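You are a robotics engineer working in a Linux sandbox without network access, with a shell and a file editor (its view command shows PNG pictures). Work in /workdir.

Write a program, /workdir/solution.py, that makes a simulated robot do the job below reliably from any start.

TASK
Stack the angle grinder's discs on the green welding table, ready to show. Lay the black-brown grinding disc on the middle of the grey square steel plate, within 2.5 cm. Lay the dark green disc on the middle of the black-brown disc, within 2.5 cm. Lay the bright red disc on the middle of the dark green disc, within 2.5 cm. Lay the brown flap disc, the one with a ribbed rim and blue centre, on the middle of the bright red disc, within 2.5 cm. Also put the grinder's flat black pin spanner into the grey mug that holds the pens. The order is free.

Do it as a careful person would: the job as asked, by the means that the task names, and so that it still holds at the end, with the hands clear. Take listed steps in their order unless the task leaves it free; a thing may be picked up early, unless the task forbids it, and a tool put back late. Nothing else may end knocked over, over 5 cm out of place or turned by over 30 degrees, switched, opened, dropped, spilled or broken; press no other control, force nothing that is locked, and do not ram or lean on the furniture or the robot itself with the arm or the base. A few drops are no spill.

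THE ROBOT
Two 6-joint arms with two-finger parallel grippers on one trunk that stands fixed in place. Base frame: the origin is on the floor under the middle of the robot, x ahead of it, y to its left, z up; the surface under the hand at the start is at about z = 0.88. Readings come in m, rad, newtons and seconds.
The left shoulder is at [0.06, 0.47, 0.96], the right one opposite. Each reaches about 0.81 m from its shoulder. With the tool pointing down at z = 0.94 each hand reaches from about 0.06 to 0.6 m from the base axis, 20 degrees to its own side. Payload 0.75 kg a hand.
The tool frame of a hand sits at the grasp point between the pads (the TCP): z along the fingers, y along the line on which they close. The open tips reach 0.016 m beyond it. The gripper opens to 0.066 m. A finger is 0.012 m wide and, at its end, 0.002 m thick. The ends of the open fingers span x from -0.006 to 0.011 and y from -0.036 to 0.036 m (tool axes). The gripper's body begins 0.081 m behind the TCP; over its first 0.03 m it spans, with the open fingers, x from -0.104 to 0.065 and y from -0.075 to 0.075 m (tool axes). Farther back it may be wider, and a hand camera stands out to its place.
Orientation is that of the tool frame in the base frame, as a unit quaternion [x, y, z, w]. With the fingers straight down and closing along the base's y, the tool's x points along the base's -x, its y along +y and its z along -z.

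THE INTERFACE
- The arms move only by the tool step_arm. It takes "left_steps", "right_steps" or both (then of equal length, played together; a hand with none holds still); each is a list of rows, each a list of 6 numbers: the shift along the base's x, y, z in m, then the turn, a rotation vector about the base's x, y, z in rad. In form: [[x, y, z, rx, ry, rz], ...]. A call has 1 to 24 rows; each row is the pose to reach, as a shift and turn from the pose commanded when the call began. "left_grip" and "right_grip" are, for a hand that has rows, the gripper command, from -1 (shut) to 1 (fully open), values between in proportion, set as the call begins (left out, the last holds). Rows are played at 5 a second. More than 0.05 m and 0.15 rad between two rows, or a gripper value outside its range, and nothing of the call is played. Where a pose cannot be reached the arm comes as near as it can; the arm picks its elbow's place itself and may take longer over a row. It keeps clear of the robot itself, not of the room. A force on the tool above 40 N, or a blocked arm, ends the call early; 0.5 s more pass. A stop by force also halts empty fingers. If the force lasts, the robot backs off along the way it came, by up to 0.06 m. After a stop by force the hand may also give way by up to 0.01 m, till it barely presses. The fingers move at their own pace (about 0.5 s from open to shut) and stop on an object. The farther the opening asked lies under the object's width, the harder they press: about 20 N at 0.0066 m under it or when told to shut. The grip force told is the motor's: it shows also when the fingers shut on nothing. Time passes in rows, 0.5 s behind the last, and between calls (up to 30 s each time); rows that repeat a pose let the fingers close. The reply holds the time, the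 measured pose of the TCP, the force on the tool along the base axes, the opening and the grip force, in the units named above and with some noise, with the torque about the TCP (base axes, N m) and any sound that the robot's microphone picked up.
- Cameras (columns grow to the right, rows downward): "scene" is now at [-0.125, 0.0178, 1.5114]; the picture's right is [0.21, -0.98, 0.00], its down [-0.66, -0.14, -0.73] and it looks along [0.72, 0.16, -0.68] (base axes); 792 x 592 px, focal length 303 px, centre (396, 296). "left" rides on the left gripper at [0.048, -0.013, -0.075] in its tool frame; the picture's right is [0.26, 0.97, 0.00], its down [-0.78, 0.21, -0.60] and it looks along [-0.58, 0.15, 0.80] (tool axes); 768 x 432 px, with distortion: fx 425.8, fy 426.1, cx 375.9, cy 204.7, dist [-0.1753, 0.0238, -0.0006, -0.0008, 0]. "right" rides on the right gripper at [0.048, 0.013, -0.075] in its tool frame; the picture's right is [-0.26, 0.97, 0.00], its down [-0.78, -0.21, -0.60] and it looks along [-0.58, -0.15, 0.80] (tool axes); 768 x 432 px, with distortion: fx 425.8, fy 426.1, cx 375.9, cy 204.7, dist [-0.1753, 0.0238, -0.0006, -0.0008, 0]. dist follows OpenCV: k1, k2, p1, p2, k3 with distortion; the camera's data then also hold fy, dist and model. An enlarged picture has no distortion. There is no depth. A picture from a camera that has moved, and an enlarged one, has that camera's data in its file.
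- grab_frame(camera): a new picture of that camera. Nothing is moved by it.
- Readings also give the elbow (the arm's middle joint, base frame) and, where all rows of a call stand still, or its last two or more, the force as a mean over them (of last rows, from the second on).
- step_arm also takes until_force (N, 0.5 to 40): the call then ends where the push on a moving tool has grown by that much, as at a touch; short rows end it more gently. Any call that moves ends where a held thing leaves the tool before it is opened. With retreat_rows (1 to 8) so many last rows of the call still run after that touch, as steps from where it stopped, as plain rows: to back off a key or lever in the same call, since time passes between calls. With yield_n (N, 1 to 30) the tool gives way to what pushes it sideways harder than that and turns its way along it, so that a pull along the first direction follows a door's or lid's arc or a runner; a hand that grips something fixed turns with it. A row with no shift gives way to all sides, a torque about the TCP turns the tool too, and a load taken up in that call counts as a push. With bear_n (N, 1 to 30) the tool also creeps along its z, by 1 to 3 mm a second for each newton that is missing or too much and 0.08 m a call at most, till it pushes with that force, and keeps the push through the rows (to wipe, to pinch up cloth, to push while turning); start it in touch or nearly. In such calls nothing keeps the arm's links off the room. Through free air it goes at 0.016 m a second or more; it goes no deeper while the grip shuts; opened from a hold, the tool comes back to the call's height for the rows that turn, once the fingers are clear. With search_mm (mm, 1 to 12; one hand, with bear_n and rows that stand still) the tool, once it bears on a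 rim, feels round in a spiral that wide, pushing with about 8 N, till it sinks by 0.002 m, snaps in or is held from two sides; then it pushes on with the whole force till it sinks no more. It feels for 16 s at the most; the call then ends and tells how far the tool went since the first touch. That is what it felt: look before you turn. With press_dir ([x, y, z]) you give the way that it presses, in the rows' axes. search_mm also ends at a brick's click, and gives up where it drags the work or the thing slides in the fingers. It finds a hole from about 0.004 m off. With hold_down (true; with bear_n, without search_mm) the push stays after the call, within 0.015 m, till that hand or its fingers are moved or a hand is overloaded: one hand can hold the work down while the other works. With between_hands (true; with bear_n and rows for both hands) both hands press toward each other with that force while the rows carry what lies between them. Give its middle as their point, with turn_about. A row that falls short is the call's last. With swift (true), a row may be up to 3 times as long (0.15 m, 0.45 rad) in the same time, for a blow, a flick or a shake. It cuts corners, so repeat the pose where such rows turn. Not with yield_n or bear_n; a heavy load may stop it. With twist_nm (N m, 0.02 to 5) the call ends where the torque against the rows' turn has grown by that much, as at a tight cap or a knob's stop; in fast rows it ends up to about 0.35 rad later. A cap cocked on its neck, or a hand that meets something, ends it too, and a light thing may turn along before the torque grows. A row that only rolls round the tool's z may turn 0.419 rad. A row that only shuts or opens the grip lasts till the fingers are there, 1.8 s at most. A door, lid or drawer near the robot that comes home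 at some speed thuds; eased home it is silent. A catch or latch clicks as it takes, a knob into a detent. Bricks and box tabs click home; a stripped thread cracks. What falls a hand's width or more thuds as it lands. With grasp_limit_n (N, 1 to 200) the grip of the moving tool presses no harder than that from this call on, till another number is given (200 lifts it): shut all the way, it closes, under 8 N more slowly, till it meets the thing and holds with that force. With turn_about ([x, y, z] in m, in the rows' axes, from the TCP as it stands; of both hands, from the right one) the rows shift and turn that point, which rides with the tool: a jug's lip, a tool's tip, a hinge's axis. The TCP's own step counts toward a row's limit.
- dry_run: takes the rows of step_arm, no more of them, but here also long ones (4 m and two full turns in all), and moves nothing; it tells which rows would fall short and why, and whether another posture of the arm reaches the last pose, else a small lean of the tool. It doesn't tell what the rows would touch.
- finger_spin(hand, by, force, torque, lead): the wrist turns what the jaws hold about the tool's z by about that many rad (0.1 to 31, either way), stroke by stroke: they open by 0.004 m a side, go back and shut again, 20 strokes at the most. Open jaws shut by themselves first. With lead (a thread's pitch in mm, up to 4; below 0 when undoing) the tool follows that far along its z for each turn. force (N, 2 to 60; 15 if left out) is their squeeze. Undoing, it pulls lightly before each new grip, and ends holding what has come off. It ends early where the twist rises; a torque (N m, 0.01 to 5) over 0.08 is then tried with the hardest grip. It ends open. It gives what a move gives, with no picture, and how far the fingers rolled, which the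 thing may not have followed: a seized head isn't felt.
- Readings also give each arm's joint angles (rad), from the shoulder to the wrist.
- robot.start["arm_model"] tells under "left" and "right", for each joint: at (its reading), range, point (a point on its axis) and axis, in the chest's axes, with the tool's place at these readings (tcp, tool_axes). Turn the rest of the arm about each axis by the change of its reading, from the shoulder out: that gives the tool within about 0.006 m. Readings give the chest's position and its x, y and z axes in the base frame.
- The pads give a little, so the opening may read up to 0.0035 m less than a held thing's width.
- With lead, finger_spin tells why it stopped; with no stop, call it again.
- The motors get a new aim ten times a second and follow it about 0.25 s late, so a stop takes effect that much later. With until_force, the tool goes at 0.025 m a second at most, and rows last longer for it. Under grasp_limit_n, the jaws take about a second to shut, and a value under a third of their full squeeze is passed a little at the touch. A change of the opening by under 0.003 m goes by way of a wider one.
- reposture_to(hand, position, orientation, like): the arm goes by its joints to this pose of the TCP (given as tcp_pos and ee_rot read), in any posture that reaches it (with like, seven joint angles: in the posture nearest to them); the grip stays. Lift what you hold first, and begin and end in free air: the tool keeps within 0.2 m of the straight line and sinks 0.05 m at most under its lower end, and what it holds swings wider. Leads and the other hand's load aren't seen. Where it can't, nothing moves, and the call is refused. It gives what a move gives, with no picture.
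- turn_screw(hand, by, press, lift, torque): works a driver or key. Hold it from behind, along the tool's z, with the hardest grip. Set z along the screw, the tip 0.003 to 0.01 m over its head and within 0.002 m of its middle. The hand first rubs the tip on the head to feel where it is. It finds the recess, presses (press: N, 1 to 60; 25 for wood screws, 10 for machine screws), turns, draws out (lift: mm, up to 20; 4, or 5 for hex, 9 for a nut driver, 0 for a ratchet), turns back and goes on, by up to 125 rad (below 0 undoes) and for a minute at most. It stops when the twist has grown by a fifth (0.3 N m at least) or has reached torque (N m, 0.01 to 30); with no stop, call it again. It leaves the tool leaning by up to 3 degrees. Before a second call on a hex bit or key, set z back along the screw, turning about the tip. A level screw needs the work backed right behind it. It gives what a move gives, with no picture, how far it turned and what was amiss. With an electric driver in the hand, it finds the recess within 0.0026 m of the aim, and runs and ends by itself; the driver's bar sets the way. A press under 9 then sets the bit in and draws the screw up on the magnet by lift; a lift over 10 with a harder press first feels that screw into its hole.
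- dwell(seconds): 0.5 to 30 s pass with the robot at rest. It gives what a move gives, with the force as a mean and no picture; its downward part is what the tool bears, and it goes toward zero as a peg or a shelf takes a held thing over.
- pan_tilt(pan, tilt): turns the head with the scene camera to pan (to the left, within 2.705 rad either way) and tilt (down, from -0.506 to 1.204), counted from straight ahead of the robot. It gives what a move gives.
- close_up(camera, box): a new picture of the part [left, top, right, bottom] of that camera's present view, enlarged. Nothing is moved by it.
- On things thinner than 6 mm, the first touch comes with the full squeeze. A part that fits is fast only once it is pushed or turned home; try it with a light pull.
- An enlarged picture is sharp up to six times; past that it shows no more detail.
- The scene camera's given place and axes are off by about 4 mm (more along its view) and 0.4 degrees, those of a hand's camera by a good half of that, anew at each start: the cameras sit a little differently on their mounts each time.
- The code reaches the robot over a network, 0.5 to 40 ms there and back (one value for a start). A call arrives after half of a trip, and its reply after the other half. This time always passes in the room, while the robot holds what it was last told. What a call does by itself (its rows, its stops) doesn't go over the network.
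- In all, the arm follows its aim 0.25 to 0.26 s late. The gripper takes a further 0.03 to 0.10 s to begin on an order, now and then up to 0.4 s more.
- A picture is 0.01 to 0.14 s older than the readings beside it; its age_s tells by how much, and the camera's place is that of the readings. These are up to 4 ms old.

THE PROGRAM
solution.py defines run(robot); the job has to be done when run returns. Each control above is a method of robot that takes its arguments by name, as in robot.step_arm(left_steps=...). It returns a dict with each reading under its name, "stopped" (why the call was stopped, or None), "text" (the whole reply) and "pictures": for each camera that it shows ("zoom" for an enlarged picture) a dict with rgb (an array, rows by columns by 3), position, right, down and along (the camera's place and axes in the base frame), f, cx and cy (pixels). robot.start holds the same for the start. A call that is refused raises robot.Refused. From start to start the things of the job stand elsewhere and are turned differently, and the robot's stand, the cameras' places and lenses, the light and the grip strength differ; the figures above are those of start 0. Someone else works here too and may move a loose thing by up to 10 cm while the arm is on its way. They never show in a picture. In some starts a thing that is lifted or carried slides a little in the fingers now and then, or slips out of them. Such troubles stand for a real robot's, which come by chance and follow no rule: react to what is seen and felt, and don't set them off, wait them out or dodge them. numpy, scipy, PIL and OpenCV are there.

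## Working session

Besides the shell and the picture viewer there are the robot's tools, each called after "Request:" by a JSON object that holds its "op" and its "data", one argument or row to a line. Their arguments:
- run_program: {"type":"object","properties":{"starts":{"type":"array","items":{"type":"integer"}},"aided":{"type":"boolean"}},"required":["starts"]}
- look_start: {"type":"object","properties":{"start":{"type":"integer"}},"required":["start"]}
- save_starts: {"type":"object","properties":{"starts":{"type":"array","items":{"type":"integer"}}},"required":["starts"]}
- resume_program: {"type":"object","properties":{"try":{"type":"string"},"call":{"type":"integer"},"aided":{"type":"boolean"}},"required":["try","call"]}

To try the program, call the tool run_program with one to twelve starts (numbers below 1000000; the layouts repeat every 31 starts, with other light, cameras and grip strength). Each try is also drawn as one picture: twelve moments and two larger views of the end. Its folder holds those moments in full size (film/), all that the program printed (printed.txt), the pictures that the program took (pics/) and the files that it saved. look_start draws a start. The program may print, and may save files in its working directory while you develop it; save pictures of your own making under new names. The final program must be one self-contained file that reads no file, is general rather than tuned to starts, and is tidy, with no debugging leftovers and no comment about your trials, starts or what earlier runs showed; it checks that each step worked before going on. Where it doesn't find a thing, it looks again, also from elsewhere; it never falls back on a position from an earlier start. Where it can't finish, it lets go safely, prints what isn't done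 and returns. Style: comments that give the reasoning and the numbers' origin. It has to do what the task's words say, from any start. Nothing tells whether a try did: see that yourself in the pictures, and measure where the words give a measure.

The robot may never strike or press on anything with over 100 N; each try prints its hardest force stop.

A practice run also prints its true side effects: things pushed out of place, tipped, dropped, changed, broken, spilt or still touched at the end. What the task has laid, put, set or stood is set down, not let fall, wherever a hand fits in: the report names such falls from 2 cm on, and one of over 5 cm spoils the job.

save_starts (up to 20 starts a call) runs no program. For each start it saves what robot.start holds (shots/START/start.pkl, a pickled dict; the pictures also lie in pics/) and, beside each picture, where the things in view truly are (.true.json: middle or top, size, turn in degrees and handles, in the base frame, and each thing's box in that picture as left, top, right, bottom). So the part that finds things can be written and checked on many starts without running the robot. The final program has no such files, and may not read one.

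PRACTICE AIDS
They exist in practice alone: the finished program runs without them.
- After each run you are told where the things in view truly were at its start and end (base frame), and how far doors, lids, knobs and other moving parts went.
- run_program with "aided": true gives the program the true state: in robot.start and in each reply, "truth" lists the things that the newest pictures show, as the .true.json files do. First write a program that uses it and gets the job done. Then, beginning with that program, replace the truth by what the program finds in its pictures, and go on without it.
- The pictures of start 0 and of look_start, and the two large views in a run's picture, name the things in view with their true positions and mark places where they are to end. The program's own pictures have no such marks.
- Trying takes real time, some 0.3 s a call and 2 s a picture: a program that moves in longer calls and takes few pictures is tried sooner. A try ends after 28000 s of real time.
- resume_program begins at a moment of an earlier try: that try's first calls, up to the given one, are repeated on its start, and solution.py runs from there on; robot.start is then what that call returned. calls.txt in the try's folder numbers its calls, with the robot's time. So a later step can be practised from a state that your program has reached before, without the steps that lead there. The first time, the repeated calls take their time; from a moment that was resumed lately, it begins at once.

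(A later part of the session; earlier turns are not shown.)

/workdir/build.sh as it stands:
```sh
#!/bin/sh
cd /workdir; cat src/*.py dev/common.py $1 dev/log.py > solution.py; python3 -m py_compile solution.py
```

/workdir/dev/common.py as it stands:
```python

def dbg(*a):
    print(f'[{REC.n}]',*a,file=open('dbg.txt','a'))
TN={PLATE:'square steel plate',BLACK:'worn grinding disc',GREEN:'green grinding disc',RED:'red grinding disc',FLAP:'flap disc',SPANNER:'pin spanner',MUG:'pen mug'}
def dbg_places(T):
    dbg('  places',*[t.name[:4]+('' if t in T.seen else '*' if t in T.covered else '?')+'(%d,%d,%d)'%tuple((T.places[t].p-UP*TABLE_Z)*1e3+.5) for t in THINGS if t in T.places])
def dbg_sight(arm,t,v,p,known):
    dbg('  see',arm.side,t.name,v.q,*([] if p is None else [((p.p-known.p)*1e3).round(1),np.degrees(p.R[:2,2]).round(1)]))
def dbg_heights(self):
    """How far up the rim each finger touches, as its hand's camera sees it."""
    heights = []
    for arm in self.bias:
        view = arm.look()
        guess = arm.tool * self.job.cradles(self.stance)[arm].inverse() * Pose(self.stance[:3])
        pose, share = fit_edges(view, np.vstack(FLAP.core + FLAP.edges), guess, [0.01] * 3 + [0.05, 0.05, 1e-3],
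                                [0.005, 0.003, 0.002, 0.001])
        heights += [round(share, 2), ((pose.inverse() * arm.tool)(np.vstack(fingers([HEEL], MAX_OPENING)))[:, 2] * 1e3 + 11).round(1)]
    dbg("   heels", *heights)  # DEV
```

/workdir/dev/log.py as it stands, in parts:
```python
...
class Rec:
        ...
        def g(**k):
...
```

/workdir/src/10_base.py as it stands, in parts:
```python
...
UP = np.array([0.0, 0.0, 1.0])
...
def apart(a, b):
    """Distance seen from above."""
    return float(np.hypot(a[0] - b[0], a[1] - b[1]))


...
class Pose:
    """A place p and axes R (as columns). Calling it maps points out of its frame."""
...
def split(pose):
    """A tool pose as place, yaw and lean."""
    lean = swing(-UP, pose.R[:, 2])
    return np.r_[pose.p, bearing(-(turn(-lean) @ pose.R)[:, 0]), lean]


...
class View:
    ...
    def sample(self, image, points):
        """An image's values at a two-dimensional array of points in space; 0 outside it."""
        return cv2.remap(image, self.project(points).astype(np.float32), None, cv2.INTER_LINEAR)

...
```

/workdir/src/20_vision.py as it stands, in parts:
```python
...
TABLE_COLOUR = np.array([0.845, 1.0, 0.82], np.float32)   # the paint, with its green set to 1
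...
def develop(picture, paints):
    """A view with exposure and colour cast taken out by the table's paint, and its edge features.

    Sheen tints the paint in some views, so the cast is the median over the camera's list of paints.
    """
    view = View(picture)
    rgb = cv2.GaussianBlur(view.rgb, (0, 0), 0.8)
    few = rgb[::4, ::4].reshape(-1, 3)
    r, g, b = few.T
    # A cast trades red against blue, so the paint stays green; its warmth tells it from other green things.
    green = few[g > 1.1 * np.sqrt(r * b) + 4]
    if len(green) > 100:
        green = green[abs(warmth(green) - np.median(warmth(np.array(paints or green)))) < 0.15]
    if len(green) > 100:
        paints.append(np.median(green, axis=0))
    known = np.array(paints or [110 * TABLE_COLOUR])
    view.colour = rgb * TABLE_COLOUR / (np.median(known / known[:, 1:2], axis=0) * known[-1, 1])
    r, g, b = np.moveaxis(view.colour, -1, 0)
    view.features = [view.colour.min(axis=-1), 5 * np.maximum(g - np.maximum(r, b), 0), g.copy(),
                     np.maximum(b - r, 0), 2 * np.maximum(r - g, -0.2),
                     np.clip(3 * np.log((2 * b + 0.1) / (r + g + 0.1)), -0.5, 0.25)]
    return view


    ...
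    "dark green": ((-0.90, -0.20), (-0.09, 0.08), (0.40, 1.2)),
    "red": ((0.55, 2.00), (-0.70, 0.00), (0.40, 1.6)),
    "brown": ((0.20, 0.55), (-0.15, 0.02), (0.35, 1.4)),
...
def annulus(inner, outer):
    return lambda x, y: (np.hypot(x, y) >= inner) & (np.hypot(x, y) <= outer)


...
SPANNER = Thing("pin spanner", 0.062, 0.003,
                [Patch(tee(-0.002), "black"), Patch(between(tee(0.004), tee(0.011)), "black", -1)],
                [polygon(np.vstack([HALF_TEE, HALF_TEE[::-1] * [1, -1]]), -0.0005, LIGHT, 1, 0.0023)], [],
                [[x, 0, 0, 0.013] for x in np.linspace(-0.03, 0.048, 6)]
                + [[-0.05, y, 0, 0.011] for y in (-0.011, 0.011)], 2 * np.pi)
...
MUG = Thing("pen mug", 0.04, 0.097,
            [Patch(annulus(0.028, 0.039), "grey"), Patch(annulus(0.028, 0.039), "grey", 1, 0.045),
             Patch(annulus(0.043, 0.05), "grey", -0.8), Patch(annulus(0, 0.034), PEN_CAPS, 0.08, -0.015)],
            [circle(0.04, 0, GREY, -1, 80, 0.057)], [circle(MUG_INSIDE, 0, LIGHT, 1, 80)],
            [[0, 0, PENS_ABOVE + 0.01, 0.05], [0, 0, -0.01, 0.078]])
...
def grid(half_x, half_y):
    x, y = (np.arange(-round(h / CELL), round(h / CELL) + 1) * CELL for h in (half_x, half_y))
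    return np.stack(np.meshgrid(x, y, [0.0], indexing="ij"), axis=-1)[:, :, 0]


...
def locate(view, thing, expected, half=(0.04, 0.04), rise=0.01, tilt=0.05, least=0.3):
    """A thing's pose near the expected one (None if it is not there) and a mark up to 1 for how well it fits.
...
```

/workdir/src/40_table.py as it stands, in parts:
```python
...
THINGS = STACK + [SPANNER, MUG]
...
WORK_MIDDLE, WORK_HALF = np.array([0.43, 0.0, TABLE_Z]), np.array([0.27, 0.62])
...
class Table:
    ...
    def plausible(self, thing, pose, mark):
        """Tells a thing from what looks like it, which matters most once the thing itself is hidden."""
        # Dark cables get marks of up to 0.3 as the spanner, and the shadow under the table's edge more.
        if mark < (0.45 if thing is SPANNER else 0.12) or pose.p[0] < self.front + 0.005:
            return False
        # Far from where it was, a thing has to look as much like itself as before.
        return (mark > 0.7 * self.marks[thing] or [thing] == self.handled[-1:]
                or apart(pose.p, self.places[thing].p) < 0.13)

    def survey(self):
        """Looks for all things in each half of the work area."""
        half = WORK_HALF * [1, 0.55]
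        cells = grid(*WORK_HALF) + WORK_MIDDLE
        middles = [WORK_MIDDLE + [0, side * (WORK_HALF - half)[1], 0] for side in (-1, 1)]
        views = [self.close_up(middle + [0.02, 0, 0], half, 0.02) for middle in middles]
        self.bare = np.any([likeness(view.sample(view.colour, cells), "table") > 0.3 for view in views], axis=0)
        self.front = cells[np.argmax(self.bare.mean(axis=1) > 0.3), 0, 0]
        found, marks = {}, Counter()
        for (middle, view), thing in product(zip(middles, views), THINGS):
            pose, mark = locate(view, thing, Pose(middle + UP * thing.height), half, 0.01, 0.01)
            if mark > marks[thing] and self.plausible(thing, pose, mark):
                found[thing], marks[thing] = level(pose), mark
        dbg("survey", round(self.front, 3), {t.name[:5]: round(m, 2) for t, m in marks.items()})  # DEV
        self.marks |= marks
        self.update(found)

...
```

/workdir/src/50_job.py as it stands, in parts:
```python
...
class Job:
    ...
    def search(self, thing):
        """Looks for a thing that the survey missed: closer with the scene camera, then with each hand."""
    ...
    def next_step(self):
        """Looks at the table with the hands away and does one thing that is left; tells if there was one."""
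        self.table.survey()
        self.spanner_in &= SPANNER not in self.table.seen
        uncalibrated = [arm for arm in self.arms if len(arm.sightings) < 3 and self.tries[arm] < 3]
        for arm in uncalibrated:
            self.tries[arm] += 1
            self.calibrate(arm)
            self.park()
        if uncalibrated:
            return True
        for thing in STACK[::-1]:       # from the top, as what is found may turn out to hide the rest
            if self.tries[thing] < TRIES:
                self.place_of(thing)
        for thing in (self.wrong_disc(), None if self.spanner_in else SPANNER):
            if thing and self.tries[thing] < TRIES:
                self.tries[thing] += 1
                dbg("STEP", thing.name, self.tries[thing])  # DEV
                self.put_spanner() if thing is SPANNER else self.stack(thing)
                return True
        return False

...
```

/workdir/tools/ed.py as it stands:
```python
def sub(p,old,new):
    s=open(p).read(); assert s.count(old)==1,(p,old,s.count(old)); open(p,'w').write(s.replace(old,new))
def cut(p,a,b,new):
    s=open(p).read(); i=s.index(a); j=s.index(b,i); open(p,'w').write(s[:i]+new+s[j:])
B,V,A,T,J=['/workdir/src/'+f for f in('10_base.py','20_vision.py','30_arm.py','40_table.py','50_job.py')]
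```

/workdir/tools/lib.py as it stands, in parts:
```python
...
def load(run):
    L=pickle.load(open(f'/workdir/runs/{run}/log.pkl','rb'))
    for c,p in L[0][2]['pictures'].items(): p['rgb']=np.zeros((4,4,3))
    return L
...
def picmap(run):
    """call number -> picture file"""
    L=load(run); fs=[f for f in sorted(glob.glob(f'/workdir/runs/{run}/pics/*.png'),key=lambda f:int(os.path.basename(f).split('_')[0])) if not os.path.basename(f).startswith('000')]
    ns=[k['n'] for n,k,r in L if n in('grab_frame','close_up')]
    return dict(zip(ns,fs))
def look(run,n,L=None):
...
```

```bash
cd /workdir && python3 - <<'E'
exec(open('tools/ed.py').read())
cut(T,"        # Dark cables get marks of up to 0.3","        half = WORK_HALF",'''        if mark < 0.12 or pose.p[0] < self.front + 0.005:
            return False
        if thing is SPANNER:
            # In the open it gets 0.83 or more, gaps in the grate get up to 0.6 and cables 0.33. Less
            # is enough only where it may have fallen, and lie tilted or partly hidden.
            near = any(apart(pose.p, self.places[t].p) < 0.25 for t in (SPANNER, MUG) if t in self.places)
            return mark > (0.5 if near else 0.72)
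        # Far from where it was, a thing has to look as much like itself as before.
        return (mark > 0.7 * self.marks[thing] or [thing] == self.handled[-1:]
                or apart(pose.p, self.places[thing].p) < 0.13)

    def survey(self, things):
        """Looks for these things in each half of the work area."""
''')
sub(T,"product(zip(middles, views), THINGS)","product(zip(middles, views), things)")
sub(J,'''        self.table.survey()
        self.spanner_in &= SPANNER not in self.table.seen
''','''        self.table.survey([thing for thing in THINGS if not (thing is SPANNER and self.spanner_in)])
''')
E
sed -n '/STEP flap disc/,/STEP pin/p' runs/041_start109/dbg.txt | grep -v -E 'lower|under|mount' | cut -c1-150 | head -60
```

```text
[136] STEP flap disc 1
[136]  push left cost 1.4 0.066 [0.32  0.1   0.891] [ 0.478   0.2946  0.8971  0.8887  0.1164 -0.0946  0.    ]
[138]   see left flap disc (0.95, 0.9) [-0.6 -0.2 -1.7] [-1.7  0.7]
[150] survey 0.278 {'red d': 0.48, 'pin s': 0.95, 'pen m': 0.45, 'flap ': 0.96}
[151]   places stee*(495,24,6) blac*(496,22,11) dark*(498,20,16) red (498,19,22) flap(317,99,11) pin (435,-67,3) pen (622,-163,97)
[151] STEP flap disc 2
[151]  flap 0.5 [ 0.3168  0.0989  0.891  -1.4835  0.54    0.54  ] 7.0 [ 0.4978  0.0191  0.913  -1.7453  0.66    0.54  ]
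[153]   see left flap disc (0.78, 0.69) [2.4 0.4 1.7] [ 0.1 -0.2]
[159]   touch flap left lean 0.54 -0.9
[161]   see right flap disc (0.85, 0.75) [ 1.4 -0.4  1.3] [-0.6 -0. ]
[167]   touch flap right lean 0.54 -0.7
[168]    sq [ 0.318  0.099  0.891 -1.484] depth -1.0 seat -1.4 [0.1 1.5 0.2] [-0.4 -1.4  0.1] 0.339:13 0.501:19
[169]    sq [ 0.318  0.099  0.891 -1.484] depth 4.5 seat 1.4 [ 1.1 -1.1 -0.3] [-0.2  1.6 -0.1] 0.342:18 0.504:25
[170]    sq [ 0.318  0.099  0.891 -1.484] depth 4.4 seat 1.4 [ 1.3 -1.2 -0.3] [0.1 1.5 0. ] 0.342:13 0.504:16
[171]    sq [ 0.318  0.099  0.895 -1.484] depth 4.4 seat 1.4 [ 1.3 -1.1 -3.5] [ 1.   1.7 -0.9] 0.343:11 0.507:6
[172]    sq [ 0.318  0.099  0.899 -1.484] depth 4.4 seat 1.4 [ 1.3 -0.8 -2.1] [ 1.   1.9 -4.4] 0.344:12 0.507:9
[173]    sq [ 0.318  0.099  0.903 -1.484] depth 4.4 seat 1.6 [-0.2 -1.9  0.7] [-0.6  1.1 -3.6] 0.347:10 0.507:9
[174]    sq [ 0.318  0.099  0.903 -1.484] depth 7.4 seat 1.7 [ 0.9 -1.7 -1.2] [0.3 1.6 0.2] 0.348:20 0.512:28
[175]    sq [ 0.318  0.099  0.914 -1.484] depth 7.7 seat 1.4 [ 1.6 -1.8 -2.2] [ 0.8  0.9 -4.8] 0.353:12 0.513:14
[176]    sq [ 0.318  0.099  0.925 -1.484] depth 7.4 seat 1.3 [ 2.1 -1.5 -0.6] [ 1.5  0.9 -0.9] 0.358:13 0.516:13
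[178]    heels 0.62 [6.1 5.7] 0.62 [5.5 5.8]
[179]    sq [ 0.354  0.083  0.925 -1.536] depth 7.3 seat 1.1 [ 0.6 -0.4  1. ] [-0.4  1.8  3.5] 0.392:18 0.519:26
[180]    sq [ 0.39   0.067  0.925 -1.588] depth 7.1 seat 0.8 [ 0.6 -0.1  0.2] [-0.2  1.4  2.9] 0.432:20 0.522:25
[181]    sq [ 0.426  0.051  0.925 -1.641] depth 6.8 seat 0.3 [ 1.3 -0.1  0.7] [0.9 0.6 2.2] 0.473:20 0.529:24
[182]    sq [ 0.462  0.035  0.925 -1.693] depth 6.3 seat -0.1 [-0.3  0.5 -0.4] [0.2 0.1 0.7] 0.514:22 0.537:26
[183]    sq [ 0.498  0.019  0.925 -1.745] depth 4.5 seat -0.4 [-1.3 -0.4  1.3] [-1.  -1.3  0.1] 0.557:27 0.545:24
[185]    heels 0.48 [8.2 7.2] 0.62 [5.5 5.8]
[186]    sq [ 0.498  0.019  0.921 -1.745] depth 4.3 seat 1.2 [-1.2 -0.9  0.3] [-1.7  1.7 -1.1] 0.557:5 0.544:15
[187]    sq [ 0.498  0.019  0.917 -1.745] depth 6.0 seat 4.8 [-1.7 -5.   3. ] [0.3 4.3 3.7] 0.557:20 0.546:22
[187] TROUBLE the flap disc has slipped from the hands
[194] survey 0.278 {'flap ': 0.87, 'pin s': 0.95, 'pen m': 0.45}
[195]   places stee*(495,24,6) blac*(496,22,11) dark*(498,20,16) red *(498,19,22) flap(500,18,33) pin (435,-67,3) pen (622,-163,97)
[195] STEP pin spanner 1
```

```bash
cd /workdir && python3 - <<'E'
import re,glob,collections
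M=collections.defaultdict(list); S=collections.defaultdict(list)
for f in glob.glob('runs/041*/dbg.txt')+glob.glob('runs/03[34]*/dbg.txt'):
    s=f.split('start')[1].split('/')[0]; m={}; q={}
    for l in open(f):
        if ' survey ' in l:
            for k,v in eval(l[l.index('{'):]).items(): m[k]=min(m.get(k,9),v)
        x=re.search(r'see \w+ (.*) \(([\d.]+), ([\d.]+)\)',l)
        if x: q[x[1]]=min(q.get(x[1],9),float(x[3]))
    for k,v in m.items(): M[k].append((v,s))
    for k,v in q.items(): S[k].append((v,s))
for k in M: print(k,sorted(M[k])[:5])
for k in S: print('hand',k,sorted(S[k])[:5])
E
python3 - <<'E'
exec(open('/workdir/tools/lib.py').read())
for run,n,p in(('041_start109',149,[.498,.019,.902]),('041_start109',5,[.459,-.29,.886]),('041_start197',5,[.417,-.326,.886]),('041_start159',5,[.39,-.379,.886]),('041_start220',5,[.417,-.381,.886])):
    v=look(run,n); g=grid(.05,.05); m=annulus(.024,.045)(g[...,0],g[...,1]); c=v.sample(v.colour,g+p)[m]+.03
    print(run,np.median(v.sample(v.rgb,g+p)[m],0),*[np.percentile(x,[5,25,50,75]).round(2) for x in(np.log(c[:,0]/c[:,1]),np.log(c[:,2]/c[:,1]),c[:,1])])
E
```

```text
steel [(0.76, '78'), (0.8, '68'), (0.99, '65'), (1.0, '101'), (1.0, '109')]
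dark  [(0.46, '47'), (0.48, '186'), (0.48, '34'), (0.48, '65'), (0.48, '78')]
red d [(0.48, '109'), (0.49, '47'), (0.5, '186'), (0.51, '68'), (0.51, '78')]
pin s [(0.55, '159'), (0.55, '197'), (0.83, '65'), (0.87, '37'), (0.88, '74')]
pen m [(0.41, '78'), (0.42, '43'), (0.42, '47'), (0.43, '109'), (0.43, '134')]
black [(0.36, '78'), (0.57, '186'), (0.57, '68'), (0.58, '47'), (0.58, '62')]
flap  [(0.37, '68'), (0.56, '74'), (0.72, '62'), (0.8, '72'), (0.84, '47')]
hand black-brown disc [(0.77, '74'), (0.78, '135'), (0.78, '68'), (0.81, '65'), (0.88, '43')]
hand flap disc [(0.62, '43'), (0.64, '62'), (0.65, '156'), (0.65, '47'), (0.66, '49')]
hand dark green disc [(0.52, '78'), (0.71, '62'), (0.72, '64'), (0.85, '164'), (0.87, '68')]
hand red disc [(0.57, '78'), (0.72, '68'), (0.86, '74'), (0.87, '125'), (0.87, '135')]
hand steel plate [(0.0, '78'), (0.92, '40'), (0.93, '220'), (0.97, '125'), (0.98, '101')]
hand pen mug [(0.33, '78'), (0.66, '39'), (0.67, '73'), (0.68, '197'), (0.68, '47')]
hand pin spanner [(0.45, '159'), (0.64, '197'), (0.92, '64'), (0.92, '65'), (0.93, '43')]
041_start109 [254.1177 118.0508  93.9141] [0.07 0.37 0.75 0.79] [-0.25 -0.24 -0.23 -0.12] [0.83 0.84 0.87 1.17]
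041_start109 [254.0625 120.4492  96.3218] [0.08 0.36 0.73 0.77] [-0.25 -0.24 -0.22 -0.11] [0.85 0.87 0.9  1.21]
041_start197 [165.6289  62.876   45.2993] [0.23 0.6  0.97 0.99] [-0.3  -0.29 -0.27 -0.11] [0.8  0.82 0.85 1.23]
041_start159 [254.0059  85.043   53.7559] [-0.04  0.37  0.82  0.86] [-0.3  -0.28 -0.26 -0.07] [0.77 0.81 0.83 1.28]
041_start220 [201.9775  90.0801  71.3525] [0.19 0.6  0.95 0.97] [-0.29 -0.28 -0.27 -0.11] [0.79 0.81 0.83 1.16]
```

```bash
cd /workdir && cat > tools/harsh.py <<'E'
exec(open('/workdir/tools/lib.py').read())
import re
rng=np.random.default_rng(0)
def spoil(rgb,gain=1,cast=0,blur=0,noise=0):
    x=rgb.astype(np.float32)*gain*np.exp([cast,0,-cast])
    if blur: x=cv2.GaussianBlur(x,(0,0),blur)
    return np.clip(x+noise*rng.normal(size=x.shape),0,255).astype(np.uint8)
run=sys.argv[1]; L=load(run); pm=picmap(run)
P={k['n']:dict(list(r['pictures'].values())[0],rgb=cv2.imread(pm[k['n']])[...,::-1]) for nm,k,r in L if nm=='close_up' and k['n']<8}
half=WORK_HALF*[1,.55]
for o in [{},dict(gain=1.4),dict(gain=1.65),dict(gain=.5),dict(cast=.28),dict(cast=-.28),dict(gain=1.3,cast=.18),dict(gain=1.3,cast=-.18),dict(blur=1.5),dict(noise=9)]:
    paints=[]; best={}
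    for side,(n,p) in zip((-1,1),P.items()):
        v=develop(dict(p,rgb=spoil(p['rgb'],**o)),paints); mid=WORK_MIDDLE+[0,side*(WORK_HALF-half)[1],0]
        for t in THINGS:
            q,mk=locate(v,t,Pose(mid+UP*t.height),half,.01,.01)
            best[t]=max(best.get(t,(0,0,0)),(mk,v.q[0],q and round(q.p[1],2) or 0))
    print(o,*['%s %.2f/%.2f@%s'%(t.name[:4],*b) for t,b in best.items()])
E
python3 tools/harsh.py 041_start186
```

```text
{} stee 1.00/1.00@-0.01 blac 0.78/0.78@0.39 dark 0.78/0.79@-0.05 red  0.78/0.78@-0.28 flap 0.98/1.00@0.1 pin  0.97/0.99@-0.13 pen  0.54/0.61@-0.23
{'gain': 1.4} stee 1.00/1.00@-0.01 blac 0.79/0.79@0.39 dark 0.77/0.78@-0.05 red  0.74/0.74@-0.28 flap 0.89/0.90@0.1 pin  0.96/0.99@-0.13 pen  0.53/0.61@-0.23
{'gain': 1.65} stee 1.00/1.00@-0.01 blac 0.79/0.79@0.39 dark 0.78/0.78@-0.05 red  0.00/0.28@0 flap 0.83/0.83@0.1 pin  0.96/0.99@-0.13 pen  0.48/0.62@-0.23
{'gain': 0.5} stee 1.00/1.00@-0.01 blac 0.78/0.78@0.39 dark 0.78/0.79@-0.05 red  0.78/0.78@-0.28 flap 0.98/1.00@0.1 pin  0.95/0.99@-0.13 pen  0.54/0.61@-0.23
{'cast': 0.28} stee 0.93/1.00@-0.01 blac 0.78/0.78@0.39 dark 0.79/0.79@-0.05 red  0.76/0.76@-0.28 flap 1.00/1.00@0.1 pin  0.97/0.99@-0.13 pen  0.52/0.59@-0.23
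{'cast': -0.28} stee 1.00/1.00@-0.01 blac 0.70/0.70@0.39 dark 0.47/0.47@-0.05 red  0.40/0.40@-0.28 flap 0.92/0.93@0.1 pin  0.97/0.99@-0.13 pen  0.49/0.57@-0.23
{'gain': 1.3, 'cast': 0.18} stee 0.90/1.00@-0.01 blac 0.45/0.45@0.39 dark 0.00/0.16@0 red  0.00/0.28@0 flap 1.00/1.00@0.1 pin  0.96/0.99@-0.13 pen  0.53/0.59@-0.23
{'gain': 1.3, 'cast': -0.18} stee 1.00/1.00@-0.01 blac 0.00/0.24@0 dark 0.00/0.13@0 red  0.00/0.26@0 flap 0.32/0.32@0.1 pin  0.96/0.99@-0.13 pen  0.45/0.56@-0.23
{'blur': 1.5} stee 1.00/1.00@-0.01 blac 0.74/0.74@0.39 dark 0.76/0.76@-0.05 red  0.69/0.69@-0.28 flap 0.97/1.00@0.1 pin  0.98/0.98@-0.13 pen  0.51/0.58@-0.23
{'noise': 9} stee 0.84/0.96@-0.01 blac 0.47/0.51@0.38 dark 0.66/0.74@-0.05 red  0.72/0.79@-0.28 flap 0.90/0.94@0.1 pin  0.72/0.74@-0.13 pen  0.36/0.43@-0.23
```

```bash
cd /workdir && python3 - <<'E'
exec(open('tools/ed.py').read())
cut(V,"    view.colour = rgb * TABLE_COLOUR","    r, g, b = np.moveaxis(view.colour",'''    gains = TABLE_COLOUR / (np.median(known / known[:, 1:2], axis=0) * known[-1, 1])
    view.colour = rgb * gains
    burnt = view.colour.min(axis=-1) > 240 * gains.min()    # white that the camera clipped has no cast to take out
    view.colour[burnt] = view.colour[burnt][:, 1:2]
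''')
E
python3 - <<'E'
exec(open('/workdir/tools/lib.py').read())
import re
for run in [d.split('/')[3] for d in sorted(glob.glob('/workdir/runs/041_start*/dbg.txt'))][:12:2]:
    txt=open(f'/workdir/runs/{run}/dbg.txt').read(); l=[x for x in txt.split('\n') if 'places' in x][0]
    for nm,n,a in(('red ',5,(.04,.052)),('flap',6,(.036,.052))):
        p=np.array(eval(re.search(nm+r'(\(.*?\))',l)[1]))/1e3+UP*.88
        v=look(run,n); g=grid(.06,.06); m=annulus(*a)(g[...,0],g[...,1]); c=v.sample(v.colour,g+p)[m]+.03
        print(run[9:],nm,*[np.percentile(x,[10,25,50,75,90]).round(2) for x in(np.log(c[:,0]/c[:,1]),np.log(c[:,2]/c[:,1]))])
E
```

```text
101 red  [0.5  0.77 0.8  0.83 0.85] [-0.25 -0.25 -0.24 -0.22 -0.11]
101 flap [0.31 0.32 0.33 0.34 0.34] [-0.07 -0.07 -0.06 -0.06 -0.05]
125 red  [0.7  0.86 0.9  0.92 0.94] [-0.27 -0.27 -0.25 -0.23 -0.17]
125 flap [0.33 0.33 0.34 0.34 0.35] [-0.07 -0.06 -0.06 -0.05 -0.05]
135 red  [0.71 0.9  0.94 0.96 0.97] [-0.29 -0.28 -0.27 -0.25 -0.17]
135 flap [0.32 0.33 0.34 0.35 0.36] [-0.07 -0.07 -0.06 -0.05 -0.05]
159 red  [0.61 0.78 0.83 0.86 0.9 ] [-0.29 -0.28 -0.27 -0.23 -0.14]
159 flap [0.32 0.33 0.34 0.35 0.36] [-0.06 -0.05 -0.05 -0.04 -0.04]
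186 red  [0.7  0.86 0.89 0.91 0.91] [-0.26 -0.25 -0.25 -0.23 -0.16]
186 flap [0.33 0.33 0.34 0.35 0.35] [-0.07 -0.06 -0.06 -0.06 -0.05]
220 red  [0.7  0.89 0.96 0.97 0.98] [-0.29 -0.28 -0.27 -0.24 -0.16]
220 flap [0.33 0.34 0.35 0.35 0.36] [-0.07 -0.07 -0.06 -0.05 -0.05]
```

```bash
cd /workdir && python3 - <<'E'
exec(open('tools/ed.py').read())
sub(V,'"red": ((0.55, 2.00), (-0.70, 0.00), (0.40, 1.6)),','"red": ((0.42, 2.00), (-0.70, -0.09), (0.40, 1.6)),')
sub('tools/harsh.py',"    x=rgb.astype(np.float32)*gain","    x=rgb.astype(np.float32)*gain")
E
python3 tools/harsh.py 041_start186 | cut -c1-190
```

```text
{} stee 1.00/1.00@-0.01 blac 0.78/0.78@0.39 dark 0.78/0.79@-0.05 red  0.80/0.80@-0.28 flap 0.98/1.00@0.1 pin  0.97/0.99@-0.13 pen  0.54/0.61@-0.23
{'gain': 1.4} stee 1.00/1.00@-0.01 blac 0.79/0.79@0.39 dark 0.78/0.78@-0.05 red  0.79/0.79@-0.28 flap 0.90/0.92@0.1 pin  0.96/0.99@-0.13 pen  0.52/0.61@-0.23
{'gain': 1.65} stee 1.00/1.00@-0.01 blac 0.79/0.79@0.39 dark 0.78/0.78@-0.05 red  0.73/0.73@-0.28 flap 0.83/0.84@0.1 pin  0.96/0.99@-0.13 pen  0.52/0.62@-0.23
{'gain': 0.5} stee 1.00/1.00@-0.01 blac 0.78/0.78@0.39 dark 0.78/0.79@-0.05 red  0.80/0.80@-0.28 flap 0.98/1.00@0.1 pin  0.95/0.99@-0.13 pen  0.54/0.61@-0.23
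{'cast': 0.28} stee 0.93/1.00@-0.01 blac 0.78/0.78@0.39 dark 0.79/0.80@-0.05 red  0.80/0.80@-0.28 flap 1.00/1.00@0.1 pin  0.97/0.99@-0.13 pen  0.52/0.59@-0.23
{'cast': -0.28} stee 1.00/1.00@-0.01 blac 0.78/0.78@0.39 dark 0.78/0.79@-0.05 red  0.84/0.84@-0.28 flap 0.93/0.94@0.1 pin  0.97/0.99@-0.13 pen  0.48/0.55@-0.23
{'gain': 1.3, 'cast': 0.18} stee 0.90/1.00@-0.01 blac 0.78/0.78@0.39 dark 0.80/0.80@-0.05 red  0.75/0.75@-0.28 flap 0.96/1.00@0.1 pin  0.96/0.99@-0.13 pen  0.53/0.60@-0.23
{'gain': 1.3, 'cast': -0.18} stee 1.00/1.00@-0.01 blac 0.78/0.78@0.39 dark 0.78/0.78@-0.05 red  0.85/0.85@-0.28 flap 0.80/0.81@0.1 pin  0.96/0.99@-0.13 pen  0.46/0.55@-0.23
{'blur': 1.5} stee 1.00/1.00@-0.01 blac 0.74/0.74@0.39 dark 0.76/0.76@-0.05 red  0.71/0.71@-0.28 flap 0.97/1.00@0.1 pin  0.98/0.98@-0.13 pen  0.51/0.58@-0.23
{'noise': 9} stee 0.84/0.96@-0.01 blac 0.47/0.51@0.38 dark 0.66/0.74@-0.05 red  0.72/0.79@-0.28 flap 0.90/0.94@0.1 pin  0.72/0.74@-0.13 pen  0.36/0.43@-0.23
```

```bash
cd /workdir && ./build.sh dev/exp_stress.py
```

```text
(no output)
```

Request:
{"op": "run_program", "data": {
  "starts": [74,65,159,197,225,187,136,170],
  "aided": true
}}

```text
start 74: the program ran to its end; ended at 679 s after 425 calls; force stops 0; side effects: none; picture: runs/042_start74/film.png
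truly, at the start (base frame, m): worn grinding disc middle [0.345, 0.315, 0.882], turned -90.0 degrees; square steel plate middle [0.479, 0.076, 0.883], turned 175.0 degrees; green grinding disc middle [0.352, 0.024, 0.882], turned 178.0 degrees; red grinding disc middle [0.434, -0.334, 0.883], turned -63.0 degrees; flap disc middle [0.342, 0.173, 0.885], turned -2.0 degrees; pin spanner middle [0.431, -0.08, 0.881], turned -90.0 degrees; pen mug middle [0.615, -0.193, 0.931], turned -90.0 degrees; blue paint pen middle [0.594, -0.155, 0.955], turned -85.0 degrees; green paint pen middle [0.607, -0.159, 0.95], turned -85.0 degrees; yellow paint pen middle [0.619, -0.192, 0.95], turned -85.0 degrees
truly, at the end (base frame, m): worn grinding disc middle [0.479, 0.08, 0.888], turned -69.0 degrees; square steel plate middle [0.48, 0.076, 0.883], turned 175.0 degrees; green grinding disc middle [0.476, 0.081, 0.893], turned 177.0 degrees; red grinding disc middle [0.475, 0.08, 0.899], turned -18.0 degrees; flap disc middle [0.476, 0.082, 0.907], turned -16.0 degrees; pin spanner middle [0.59, -0.187, 0.949], turned 111.0 degrees; pen mug middle [0.616, -0.193, 0.931], turned -91.0 degrees
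truly, parts that move: gun trigger slides from 0 (shut) to 5 (open) mm: -0 at the start, -0 to -0 on the way, -0 at the end; earth clamp lever turns from 0 (shut) to 22 (open) degrees: -0 at the start, -0 to -0 on the way, -0 at the end; wire speed dial turns from 0 (shut) to 270 (open) degrees: 135 at the start, 135 to 135 on the way, 135 at the end; volts dial turns from 0 (shut) to 270 (open) degrees: 0 at the start, 0 to 0 on the way, 0 at the end; welder power switch turns from 0 (shut) to 46 (open) degrees: -0 at the start, -0 to -0 on the way, -0 at the end
Done: the four discs are stacked on the plate and the pin spanner stands in the mug.

start 65: the program ran to its end; ended at 517 s after 335 calls; force stops 0; side effects: none; picture: runs/042_start65/film.png
truly, at the start (base frame, m): worn grinding disc middle [0.281, 0.335, 0.882], turned 11.0 degrees; square steel plate middle [0.441, -0.067, 0.883], turned 86.0 degrees; green grinding disc middle [0.284, -0.082, 0.882], turned 73.0 degrees; red grinding disc middle [0.417, -0.381, 0.883], turned 155.0 degrees; flap disc middle [0.363, 0.095, 0.885], turned -131.0 degrees; pin spanner middle [0.381, -0.18, 0.881], turned -90.0 degrees; pen mug middle [0.565, -0.293, 0.931], turned -90.0 degrees; blue paint pen middle [0.544, -0.255, 0.955], turned -85.0 degrees; green paint pen middle [0.557, -0.259, 0.95], turned -85.0 degrees; yellow paint pen middle [0.569, -0.292, 0.95], turned -85.0 degrees
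truly, at the end (base frame, m): worn grinding disc middle [0.439, -0.065, 0.888], turned -49.0 degrees; square steel plate middle [0.441, -0.067, 0.883], turned 85.0 degrees; green grinding disc middle [0.437, -0.064, 0.893], turned 89.0 degrees; red grinding disc middle [0.436, -0.066, 0.899], turned 154.0 degrees; flap disc middle [0.436, -0.066, 0.907], turned -122.0 degrees; pin spanner middle [0.486, -0.433, 0.899], turned 119.0 degrees; pen mug middle [0.565, -0.293, 0.931], turned -90.0 degrees; yellow paint pen middle [0.569, -0.292, 0.95], turned -85.0 degrees; blue paint pen middle [0.544, -0.255, 0.955], turned -85.0 degrees; green paint pen middle [0.557, -0.259, 0.95], turned -85.0 degrees; fan speed dial middle [0.453, 0.812, 0.842], turned to 0.0 degrees (shut 0.0, open 270.0); grinder plug middle [0.584, 0.769, 0.911], turned 148.0 degrees
truly, parts that move: fan speed dial turns from 0 (shut) to 270 (open) degrees: 0 at the start, 0 to 0 on the way, 0 at the end; gun trigger slides from 0 (shut) to 5 (open) mm: -0 at the start, -0 to -0 on the way, -0 at the end; earth clamp lever turns from 0 (shut) to 22 (open) degrees: -0 at the start, -0 to -0 on the way, -0 at the end; wire speed dial turns from 0 (shut) to 270 (open) degrees: 135 at the start, 135 to 135 on the way, 135 at the end; volts dial turns from 0 (shut) to 270 (open) degrees: 0 at the start, 0 to 0 on the way, 0 at the end
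Not done: the pin spanner was not seen in the mug.

start 159: the program ran to its end; ended at 453 s after 283 calls; force stops 0; side effects: none; picture: runs/042_start159/film.png
truly, at the start (base frame, m): worn grinding disc middle [0.324, 0.327, 0.882], turned -99.0 degrees; square steel plate middle [0.43, -0.008, 0.883], turned -90.0 degrees; green grinding disc middle [0.32, -0.05, 0.882], turned -90.0 degrees; red grinding disc middle [0.398, -0.383, 0.883], turned -17.0 degrees; flap disc middle [0.333, 0.13, 0.885], turned 6.0 degrees; pin spanner middle [0.381, -0.13, 0.881], turned -90.0 degrees; pen mug middle [0.565, -0.243, 0.931], turned -90.0 degrees; blue paint pen middle [0.544, -0.205, 0.955], turned -85.0 degrees; green paint pen middle [0.557, -0.209, 0.95], turned -85.0 degrees; yellow paint pen middle [0.569, -0.243, 0.95], turned -85.0 degrees; welder cord middle [0.622, 0.302, 0.905]
truly, at the end (base frame, m): worn grinding disc middle [0.423, -0.059, 0.888], turned -114.0 degrees; square steel plate middle [0.424, -0.05, 0.883], turned -66.0 degrees; green grinding disc middle [0.425, -0.06, 0.893], turned -93.0 degrees; red grinding disc middle [0.427, -0.062, 0.899], turned 23.0 degrees; flap disc middle [0.429, -0.061, 0.907], turned 5.0 degrees; pin spanner middle [0.537, -0.235, 0.949], turned 107.0 degrees; pen mug middle [0.565, -0.243, 0.931], turned -90.0 degrees; yellow paint pen middle [0.569, -0.243, 0.95], turned -85.0 degrees
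truly, parts that move: gun trigger slides from 0 (shut) to 5 (open) mm: -0 at the start, -0 to -0 on the way, -0 at the end; earth clamp lever turns from 0 (shut) to 22 (open) degrees: -0 at the start, -0 to -0 on the way, -0 at the end; wire speed dial turns from 0 (shut) to 270 (open) degrees: 135 at the start, 135 to 135 on the way, 135 at the end; volts dial turns from 0 (shut) to 270 (open) degrees: 0 at the start, 0 to 0 on the way, 0 at the end
Done: the four discs are stacked on the plate and the pin spanner stands in the mug.

start 197: the program ran to its end; ended at 738 s after 473 calls; force stops 0; side effects: none; picture: runs/042_start197/film.png
truly, at the start (base frame, m): worn grinding disc middle [0.328, 0.249, 0.882], turned 88.0 degrees; square steel plate middle [0.43, -0.108, 0.883], turned -90.0 degrees; green grinding disc middle [0.32, -0.15, 0.882], turned -90.0 degrees; red grinding disc middle [0.42, -0.33, 0.883], turned -94.0 degrees; flap disc middle [0.394, 0.044, 0.885], turned -70.0 degrees; pin spanner middle [0.381, -0.23, 0.881], turned -90.0 degrees; pen mug middle [0.565, -0.343, 0.931], turned -90.0 degrees; blue paint pen middle [0.544, -0.305, 0.955], turned -85.0 degrees; green paint pen middle [0.557, -0.309, 0.95], turned -85.0 degrees; yellow paint pen middle [0.569, -0.343, 0.95], turned -85.0 degrees; grinder plug middle [0.584, 0.719, 0.911], turned 148.0 degrees
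truly, at the end (base frame, m): worn grinding disc middle [0.419, -0.114, 0.888], turned 53.0 degrees; square steel plate middle [0.427, -0.109, 0.883], turned -86.0 degrees; green grinding disc middle [0.415, -0.117, 0.893], turned -90.0 degrees; red grinding disc middle [0.41, -0.126, 0.899], turned -51.0 degrees; flap disc middle [0.41, -0.117, 0.907], turned -40.0 degrees; pin spanner middle [0.34, -0.132, 0.908], turned -80.0 degrees; pen mug middle [0.565, -0.343, 0.931], turned -90.0 degrees; blue paint pen middle [0.544, -0.305, 0.955], turned -85.0 degrees; yellow paint pen middle [0.569, -0.343, 0.95], turned -85.0 degrees; fan speed dial middle [0.453, 0.762, 0.842], turned to 0.0 degrees (shut 0.0, open 270.0); grinder plug middle [0.584, 0.719, 0.911], turned 148.0 degrees
truly, parts that move: fan speed dial turns from 0 (shut) to 270 (open) degrees: 0 at the start, 0 to 0 on the way, 0 at the end; fan switch turns from 0 (shut) to 46 (open) degrees: -0 at the start, -0 to -0 on the way, -0 at the end; gun trigger slides from 0 (shut) to 5 (open) mm: -0 at the start, -0 to -0 on the way, -0 at the end; earth clamp lever turns from 0 (shut) to 22 (open) degrees: -0 at the start, -0 to -0 on the way, -0 at the end; wire speed dial turns from 0 (shut) to 270 (open) degrees: 135 at the start, 135 to 135 on the way, 135 at the end; volts dial turns from 0 (shut) to 270 (open) degrees: 0 at the start, 0 to 0 on the way, 0 at the end; welder power switch turns from 0 (shut) to 46 (open) degrees: -0 at the start, -0 to -0 on the way, -0 at the end
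Not done: the pin spanner was not seen in the mug.

start 225: the program ran to its end; ended at 719 s after 436 calls; force stops 0; side effects: none; picture: runs/042_start225/film.png
truly, at the start (base frame, m): worn grinding disc middle [0.342, 0.364, 0.882], turned -112.0 degrees; square steel plate middle [0.43, -0.008, 0.883], turned -90.0 degrees; green grinding disc middle [0.281, -0.001, 0.882], turned -96.0 degrees; red grinding disc middle [0.415, -0.305, 0.883], turned 156.0 degrees; flap disc middle [0.284, 0.137, 0.885], turned -174.0 degrees; pin spanner middle [0.381, -0.13, 0.881], turned -90.0 degrees; pen mug middle [0.565, -0.243, 0.931], turned -90.0 degrees; blue paint pen middle [0.544, -0.205, 0.955], turned -85.0 degrees; green paint pen middle [0.557, -0.209, 0.95], turned -85.0 degrees; yellow paint pen middle [0.569, -0.243, 0.95], turned -85.0 degrees; gun hose middle [0.631, 0.084, 0.928]; earth lead middle [0.607, 0.123, 0.892]
truly, at the end (base frame, m): worn grinding disc middle [0.429, -0.01, 0.888], turned -157.0 degrees; square steel plate middle [0.43, -0.008, 0.883], turned -90.0 degrees; green grinding disc middle [0.428, -0.009, 0.893], turned -126.0 degrees; red grinding disc middle [0.429, -0.011, 0.899], turned 170.0 degrees; flap disc middle [0.431, -0.013, 0.907], turned -169.0 degrees; pin spanner middle [0.54, -0.24, 0.949], turned -56.0 degrees; pen mug middle [0.565, -0.243, 0.931], turned -90.0 degrees; yellow paint pen middle [0.569, -0.243, 0.95], turned -85.0 degrees; blue paint pen middle [0.544, -0.205, 0.955], turned -85.0 degrees
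truly, parts that move: gun trigger slides from 0 (shut) to 5 (open) mm: -0 at the start, -0 to -0 on the way, -0 at the end; earth clamp lever turns from 0 (shut) to 22 (open) degrees: -0 at the start, -0 to -0 on the way, -0 at the end; wire speed dial turns from 0 (shut) to 270 (open) degrees: 135 at the start, 135 to 135 on the way, 135 at the end; volts dial turns from 0 (shut) to 270 (open) degrees: 0 at the start, 0 to 0 on the way, 0 at the end; welder power switch turns from 0 (shut) to 46 (open) degrees: -0 at the start, -0 to -0 on the way, -0 at the end
Done: the four discs are stacked on the plate and the pin spanner stands in the mug.

start 187: the program ran to its end; ended at 568 s after 365 calls; force stops 0; side effects: none; picture: runs/042_start187/film.png
truly, at the start (base frame, m): worn grinding disc middle [0.301, 0.348, 0.882], turned -14.0 degrees; square steel plate middle [0.43, -0.008, 0.883], turned -90.0 degrees; green grinding disc middle [0.276, -0.018, 0.882], turned -5.0 degrees; red grinding disc middle [0.433, -0.274, 0.883], turned 71.0 degrees; flap disc middle [0.309, 0.148, 0.885], turned 76.0 degrees; pin spanner middle [0.381, -0.13, 0.881], turned -90.0 degrees; pen mug middle [0.565, -0.243, 0.931], turned -90.0 degrees; blue paint pen middle [0.544, -0.205, 0.955], turned -85.0 degrees; green paint pen middle [0.557, -0.209, 0.95], turned -85.0 degrees; yellow paint pen middle [0.569, -0.243, 0.95], turned -85.0 degrees; gun hose middle [0.631, 0.084, 0.928]; earth lead middle [0.607, 0.123, 0.892]
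truly, at the end (base frame, m): worn grinding disc middle [0.418, -0.02, 0.888], turned -57.0 degrees; square steel plate middle [0.42, -0.014, 0.883], turned -80.0 degrees; green grinding disc middle [0.421, -0.02, 0.893], turned -18.0 degrees; red grinding disc middle [0.429, -0.018, 0.899], turned 148.0 degrees; flap disc middle [0.431, -0.018, 0.907], turned 77.0 degrees; pin spanner middle [0.538, -0.236, 0.949], turned 112.0 degrees; pen mug middle [0.565, -0.243, 0.931], turned -90.0 degrees; yellow paint pen middle [0.569, -0.243, 0.95], turned -85.0 degrees; blue paint pen middle [0.544, -0.205, 0.955], turned -85.0 degrees
truly, parts that move: gun trigger slides from 0 (shut) to 5 (open) mm: -0 at the start, -0 to -0 on the way, -0 at the end; earth clamp lever turns from 0 (shut) to 22 (open) degrees: -0 at the start, -0 to -0 on the way, -0 at the end; wire speed dial turns from 0 (shut) to 270 (open) degrees: 135 at the start, 135 to 135 on the way, 135 at the end; volts dial turns from 0 (shut) to 270 (open) degrees: 0 at the start, 0 to 0 on the way, 0 at the end; welder power switch turns from 0 (shut) to 46 (open) degrees: -0 at the start, -0 to -0 on the way, -0 at the end
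Done: the four discs are stacked on the plate and the pin spanner stands in the mug.

start 136: the program ran to its end; ended at 505 s after 319 calls; force stops 0; side effects: none; picture: runs/042_start136/film.png
truly, at the start (base frame, m): worn grinding disc middle [0.345, 0.315, 0.882], turned -90.0 degrees; square steel plate middle [0.479, 0.076, 0.883], turned 175.0 degrees; green grinding disc middle [0.352, 0.024, 0.882], turned 178.0 degrees; red grinding disc middle [0.434, -0.334, 0.883], turned -63.0 degrees; flap disc middle [0.342, 0.173, 0.885], turned -2.0 degrees; pin spanner middle [0.431, -0.08, 0.881], turned -90.0 degrees; pen mug middle [0.615, -0.193, 0.931], turned -90.0 degrees; blue paint pen middle [0.594, -0.155, 0.955], turned -85.0 degrees; green paint pen middle [0.607, -0.159, 0.95], turned -85.0 degrees; yellow paint pen middle [0.619, -0.192, 0.95], turned -85.0 degrees
truly, at the end (base frame, m): worn grinding disc middle [0.48, 0.075, 0.888], turned -136.0 degrees; square steel plate middle [0.479, 0.076, 0.883], turned 175.0 degrees; green grinding disc middle [0.481, 0.076, 0.893], turned -151.0 degrees; red grinding disc middle [0.483, 0.077, 0.899], turned 0.0 degrees; flap disc middle [0.483, 0.075, 0.907], turned 3.0 degrees; pin spanner middle [0.587, -0.185, 0.949], turned 113.0 degrees; pen mug middle [0.615, -0.193, 0.931], turned -90.0 degrees
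truly, parts that move: gun trigger slides from 0 (shut) to 5 (open) mm: -0 at the start, -0 to -0 on the way, -0 at the end; earth clamp lever turns from 0 (shut) to 22 (open) degrees: -0 at the start, -0 to -0 on the way, -0 at the end; wire speed dial turns from 0 (shut) to 270 (open) degrees: 135 at the start, 135 to 135 on the way, 135 at the end; volts dial turns from 0 (shut) to 270 (open) degrees: 0 at the start, 0 to 0 on the way, 0 at the end
Done: the four discs are stacked on the plate and the pin spanner stands in the mug.

start 170: the program ran to its end; ended at 383 s after 241 calls; force stops 0; side effects: none; picture: runs/042_start170/film.png
truly, at the start (base frame, m): worn grinding disc middle [0.389, 0.334, 0.882], turned -154.0 degrees; square steel plate middle [0.41, -0.025, 0.883], turned -92.0 degrees; green grinding disc middle [0.281, -0.043, 0.882], turned -86.0 degrees; red grinding disc middle [0.438, -0.228, 0.883], turned -94.0 degrees; flap disc middle [0.379, 0.14, 0.885], turned 109.0 degrees; pin spanner middle [0.381, -0.13, 0.881], turned -90.0 degrees; pen mug middle [0.565, -0.243, 0.931], turned -90.0 degrees; blue paint pen middle [0.544, -0.205, 0.955], turned -85.0 degrees; green paint pen middle [0.557, -0.209, 0.95], turned -85.0 degrees; yellow paint pen middle [0.569, -0.243, 0.95], turned -85.0 degrees; gun hose middle [0.631, 0.084, 0.928]; earth lead middle [0.607, 0.123, 0.892]
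truly, at the end (base frame, m): worn grinding disc middle [0.41, -0.026, 0.888], turned 161.0 degrees; square steel plate middle [0.41, -0.025, 0.883], turned -92.0 degrees; green grinding disc middle [0.412, -0.028, 0.893], turned -116.0 degrees; red grinding disc middle [0.414, -0.029, 0.899], turned -51.0 degrees; flap disc middle [0.415, -0.029, 0.907], turned 138.0 degrees; pin spanner middle [0.537, -0.235, 0.949], turned -72.0 degrees; pen mug middle [0.565, -0.243, 0.931], turned -90.0 degrees; yellow paint pen middle [0.569, -0.243, 0.95], turned -85.0 degrees
truly, parts that move: gun trigger slides from 0 (shut) to 5 (open) mm: -0 at the start, -0 to -0 on the way, -0 at the end; earth clamp lever turns from 0 (shut) to 22 (open) degrees: -0 at the start, -0 to -0 on the way, -0 at the end; wire speed dial turns from 0 (shut) to 270 (open) degrees: 135 at the start, 135 to 135 on the way, 135 at the end; volts dial turns from 0 (shut) to 270 (open) degrees: 0 at the start, 0 to 0 on the way, 0 at the end
Done: the four discs are stacked on the plate and the pin spanner stands in the mug.
```

```bash
cd /workdir && for s in 65 197; do echo == $s; sed -n '/STEP pin spanner 1/,$p' runs/042_start$s/dbg.txt | grep -E 'FAKE|STEP|TROUBLE|fetch|carry|turn|places' | sed -E 's/places.*flap/flap/' | cut -c1-150 | head -22; done; echo == 159;  grep -E 'FAKE|STEP|TROUBLE|carry|places' runs/042_start159/dbg.txt | cut -c1-100 | head -24
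```

```text
== 65
[191] STEP pin spanner 1
[213] FAKE drop 0.22 [ 0.4203 -0.3596  1.0979]
[215] TROUBLE fake drop
[223]   flap(431,-68,33) pin ?(377,-181,3) pen (557,-275,97)
[223] STEP pin spanner 2
[276] TROUBLE the pin spanner is nowhere to be seen
[279]   flap(431,-68,33) pin ?(377,-181,3) pen (557,-275,97)
[279] STEP pin spanner 7
[332] TROUBLE the pin spanner is nowhere to be seen
[335]   flap(431,-68,33) pin ?(377,-181,3) pen (557,-275,97)
== 197
[303] STEP pin spanner 1
[325] FAKE drop 0.61 [ 0.4402 -0.3806  1.1228]
[327] TROUBLE fake drop
[335]   flap(408,-123,33) pin (438,-312,3) pen (562,-322,97)
[335] STEP pin spanner 2
[340]  turn -0.005 9.456991847704144
[340]  carry pin spanner right cost 9.5 [ 0.28  -0.02   0.883] leans 0.28 0.28 reach 0.459
[354] TROUBLE a move ended early: stopped in row 15 (right hand): the held thing left the tool; the commanded pose is now the measured one
[361]   flap(407,-114,33) pin ?(438,-312,3) pen (562,-322,97)
[361] STEP pin spanner 3
[414] TROUBLE the pin spanner is nowhere to be seen
[417]   flap(407,-114,33) pin ?(438,-312,3) pen (562,-322,97)
[417] STEP pin spanner 8
[470] TROUBLE the pin spanner is nowhere to be seen
[473]   flap(407,-114,33) pin ?(438,-312,3) pen (562,-322,97)
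== 159
[6]   places stee(422,-4,6) blac(318,327,5) dark(314,-47,5) red (392,-378,6) flap(327,131,11) pin (3
[22]   places stee(422,-4,6) blac(318,327,5) dark(314,-47,5) red (392,-378,6) flap(327,131,11) pin (
[22] STEP black-brown disc 1
[22] FAKE move black-brown disc [ 2. 73.  0.]
[22]  carry black-brown disc left cost 2.3 [ 0.4225 -0.0052  0.891 ] leans 0.28 0.38 reach 0.530
[24] TROUBLE the black-brown disc is not where it was
[27]   places stee(422,-4,6) blac(318,327,5) dark(314,-47,5) red (392,-378,6) flap(327,131,11) pin (
[27] STEP black-brown disc 2
[27]  carry black-brown disc left cost 2.2 [ 0.4225 -0.0053  0.891 ] leans 0.28 0.38 reach 0.530
[52]   places stee*(422,-4,6) blac(422,-4,11) dark(314,-47,5) red (392,-378,6) flap(327,131,11) pin 
[52] STEP dark green disc 1
[52]  carry dark green disc right cost 1.9 [ 0.4217 -0.0055  0.896 ] leans 0.28 0.38 reach 0.523
[80]   places stee*(422,-4,6) blac*(422,-4,11) dark(422,-7,16) red (392,-378,6) flap(327,131,11) pin
[80] STEP red disc 1
[80]  carry red disc right cost 1.9 [ 0.4224 -0.008   0.902 ] leans 0.28 0.38 reach 0.522
[108]   places stee*(422,-4,6) blac*(422,-4,11) dark*(422,-7,16) red (424,-9,22) flap(327,131,11) pi
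[108] STEP flap disc 1
[108] FAKE move flap disc [-67.  69.   0.]
[110] TROUBLE the flap disc is not where it was
[114]   places stee*(422,-4,6) blac*(422,-4,11) dark*(422,-7,16) red (424,-9,22) flap(327,131,11) pi
[114] STEP flap disc 2
[147] FAKE flap drop [0.3817 0.0509 0.925 ]
[147] TROUBLE fake drop
[156]   places stee*(422,-4,6) blac*(422,-4,11) dark*(422,-7,16) red (424,-10,22) flap(377,51,27) pi
```

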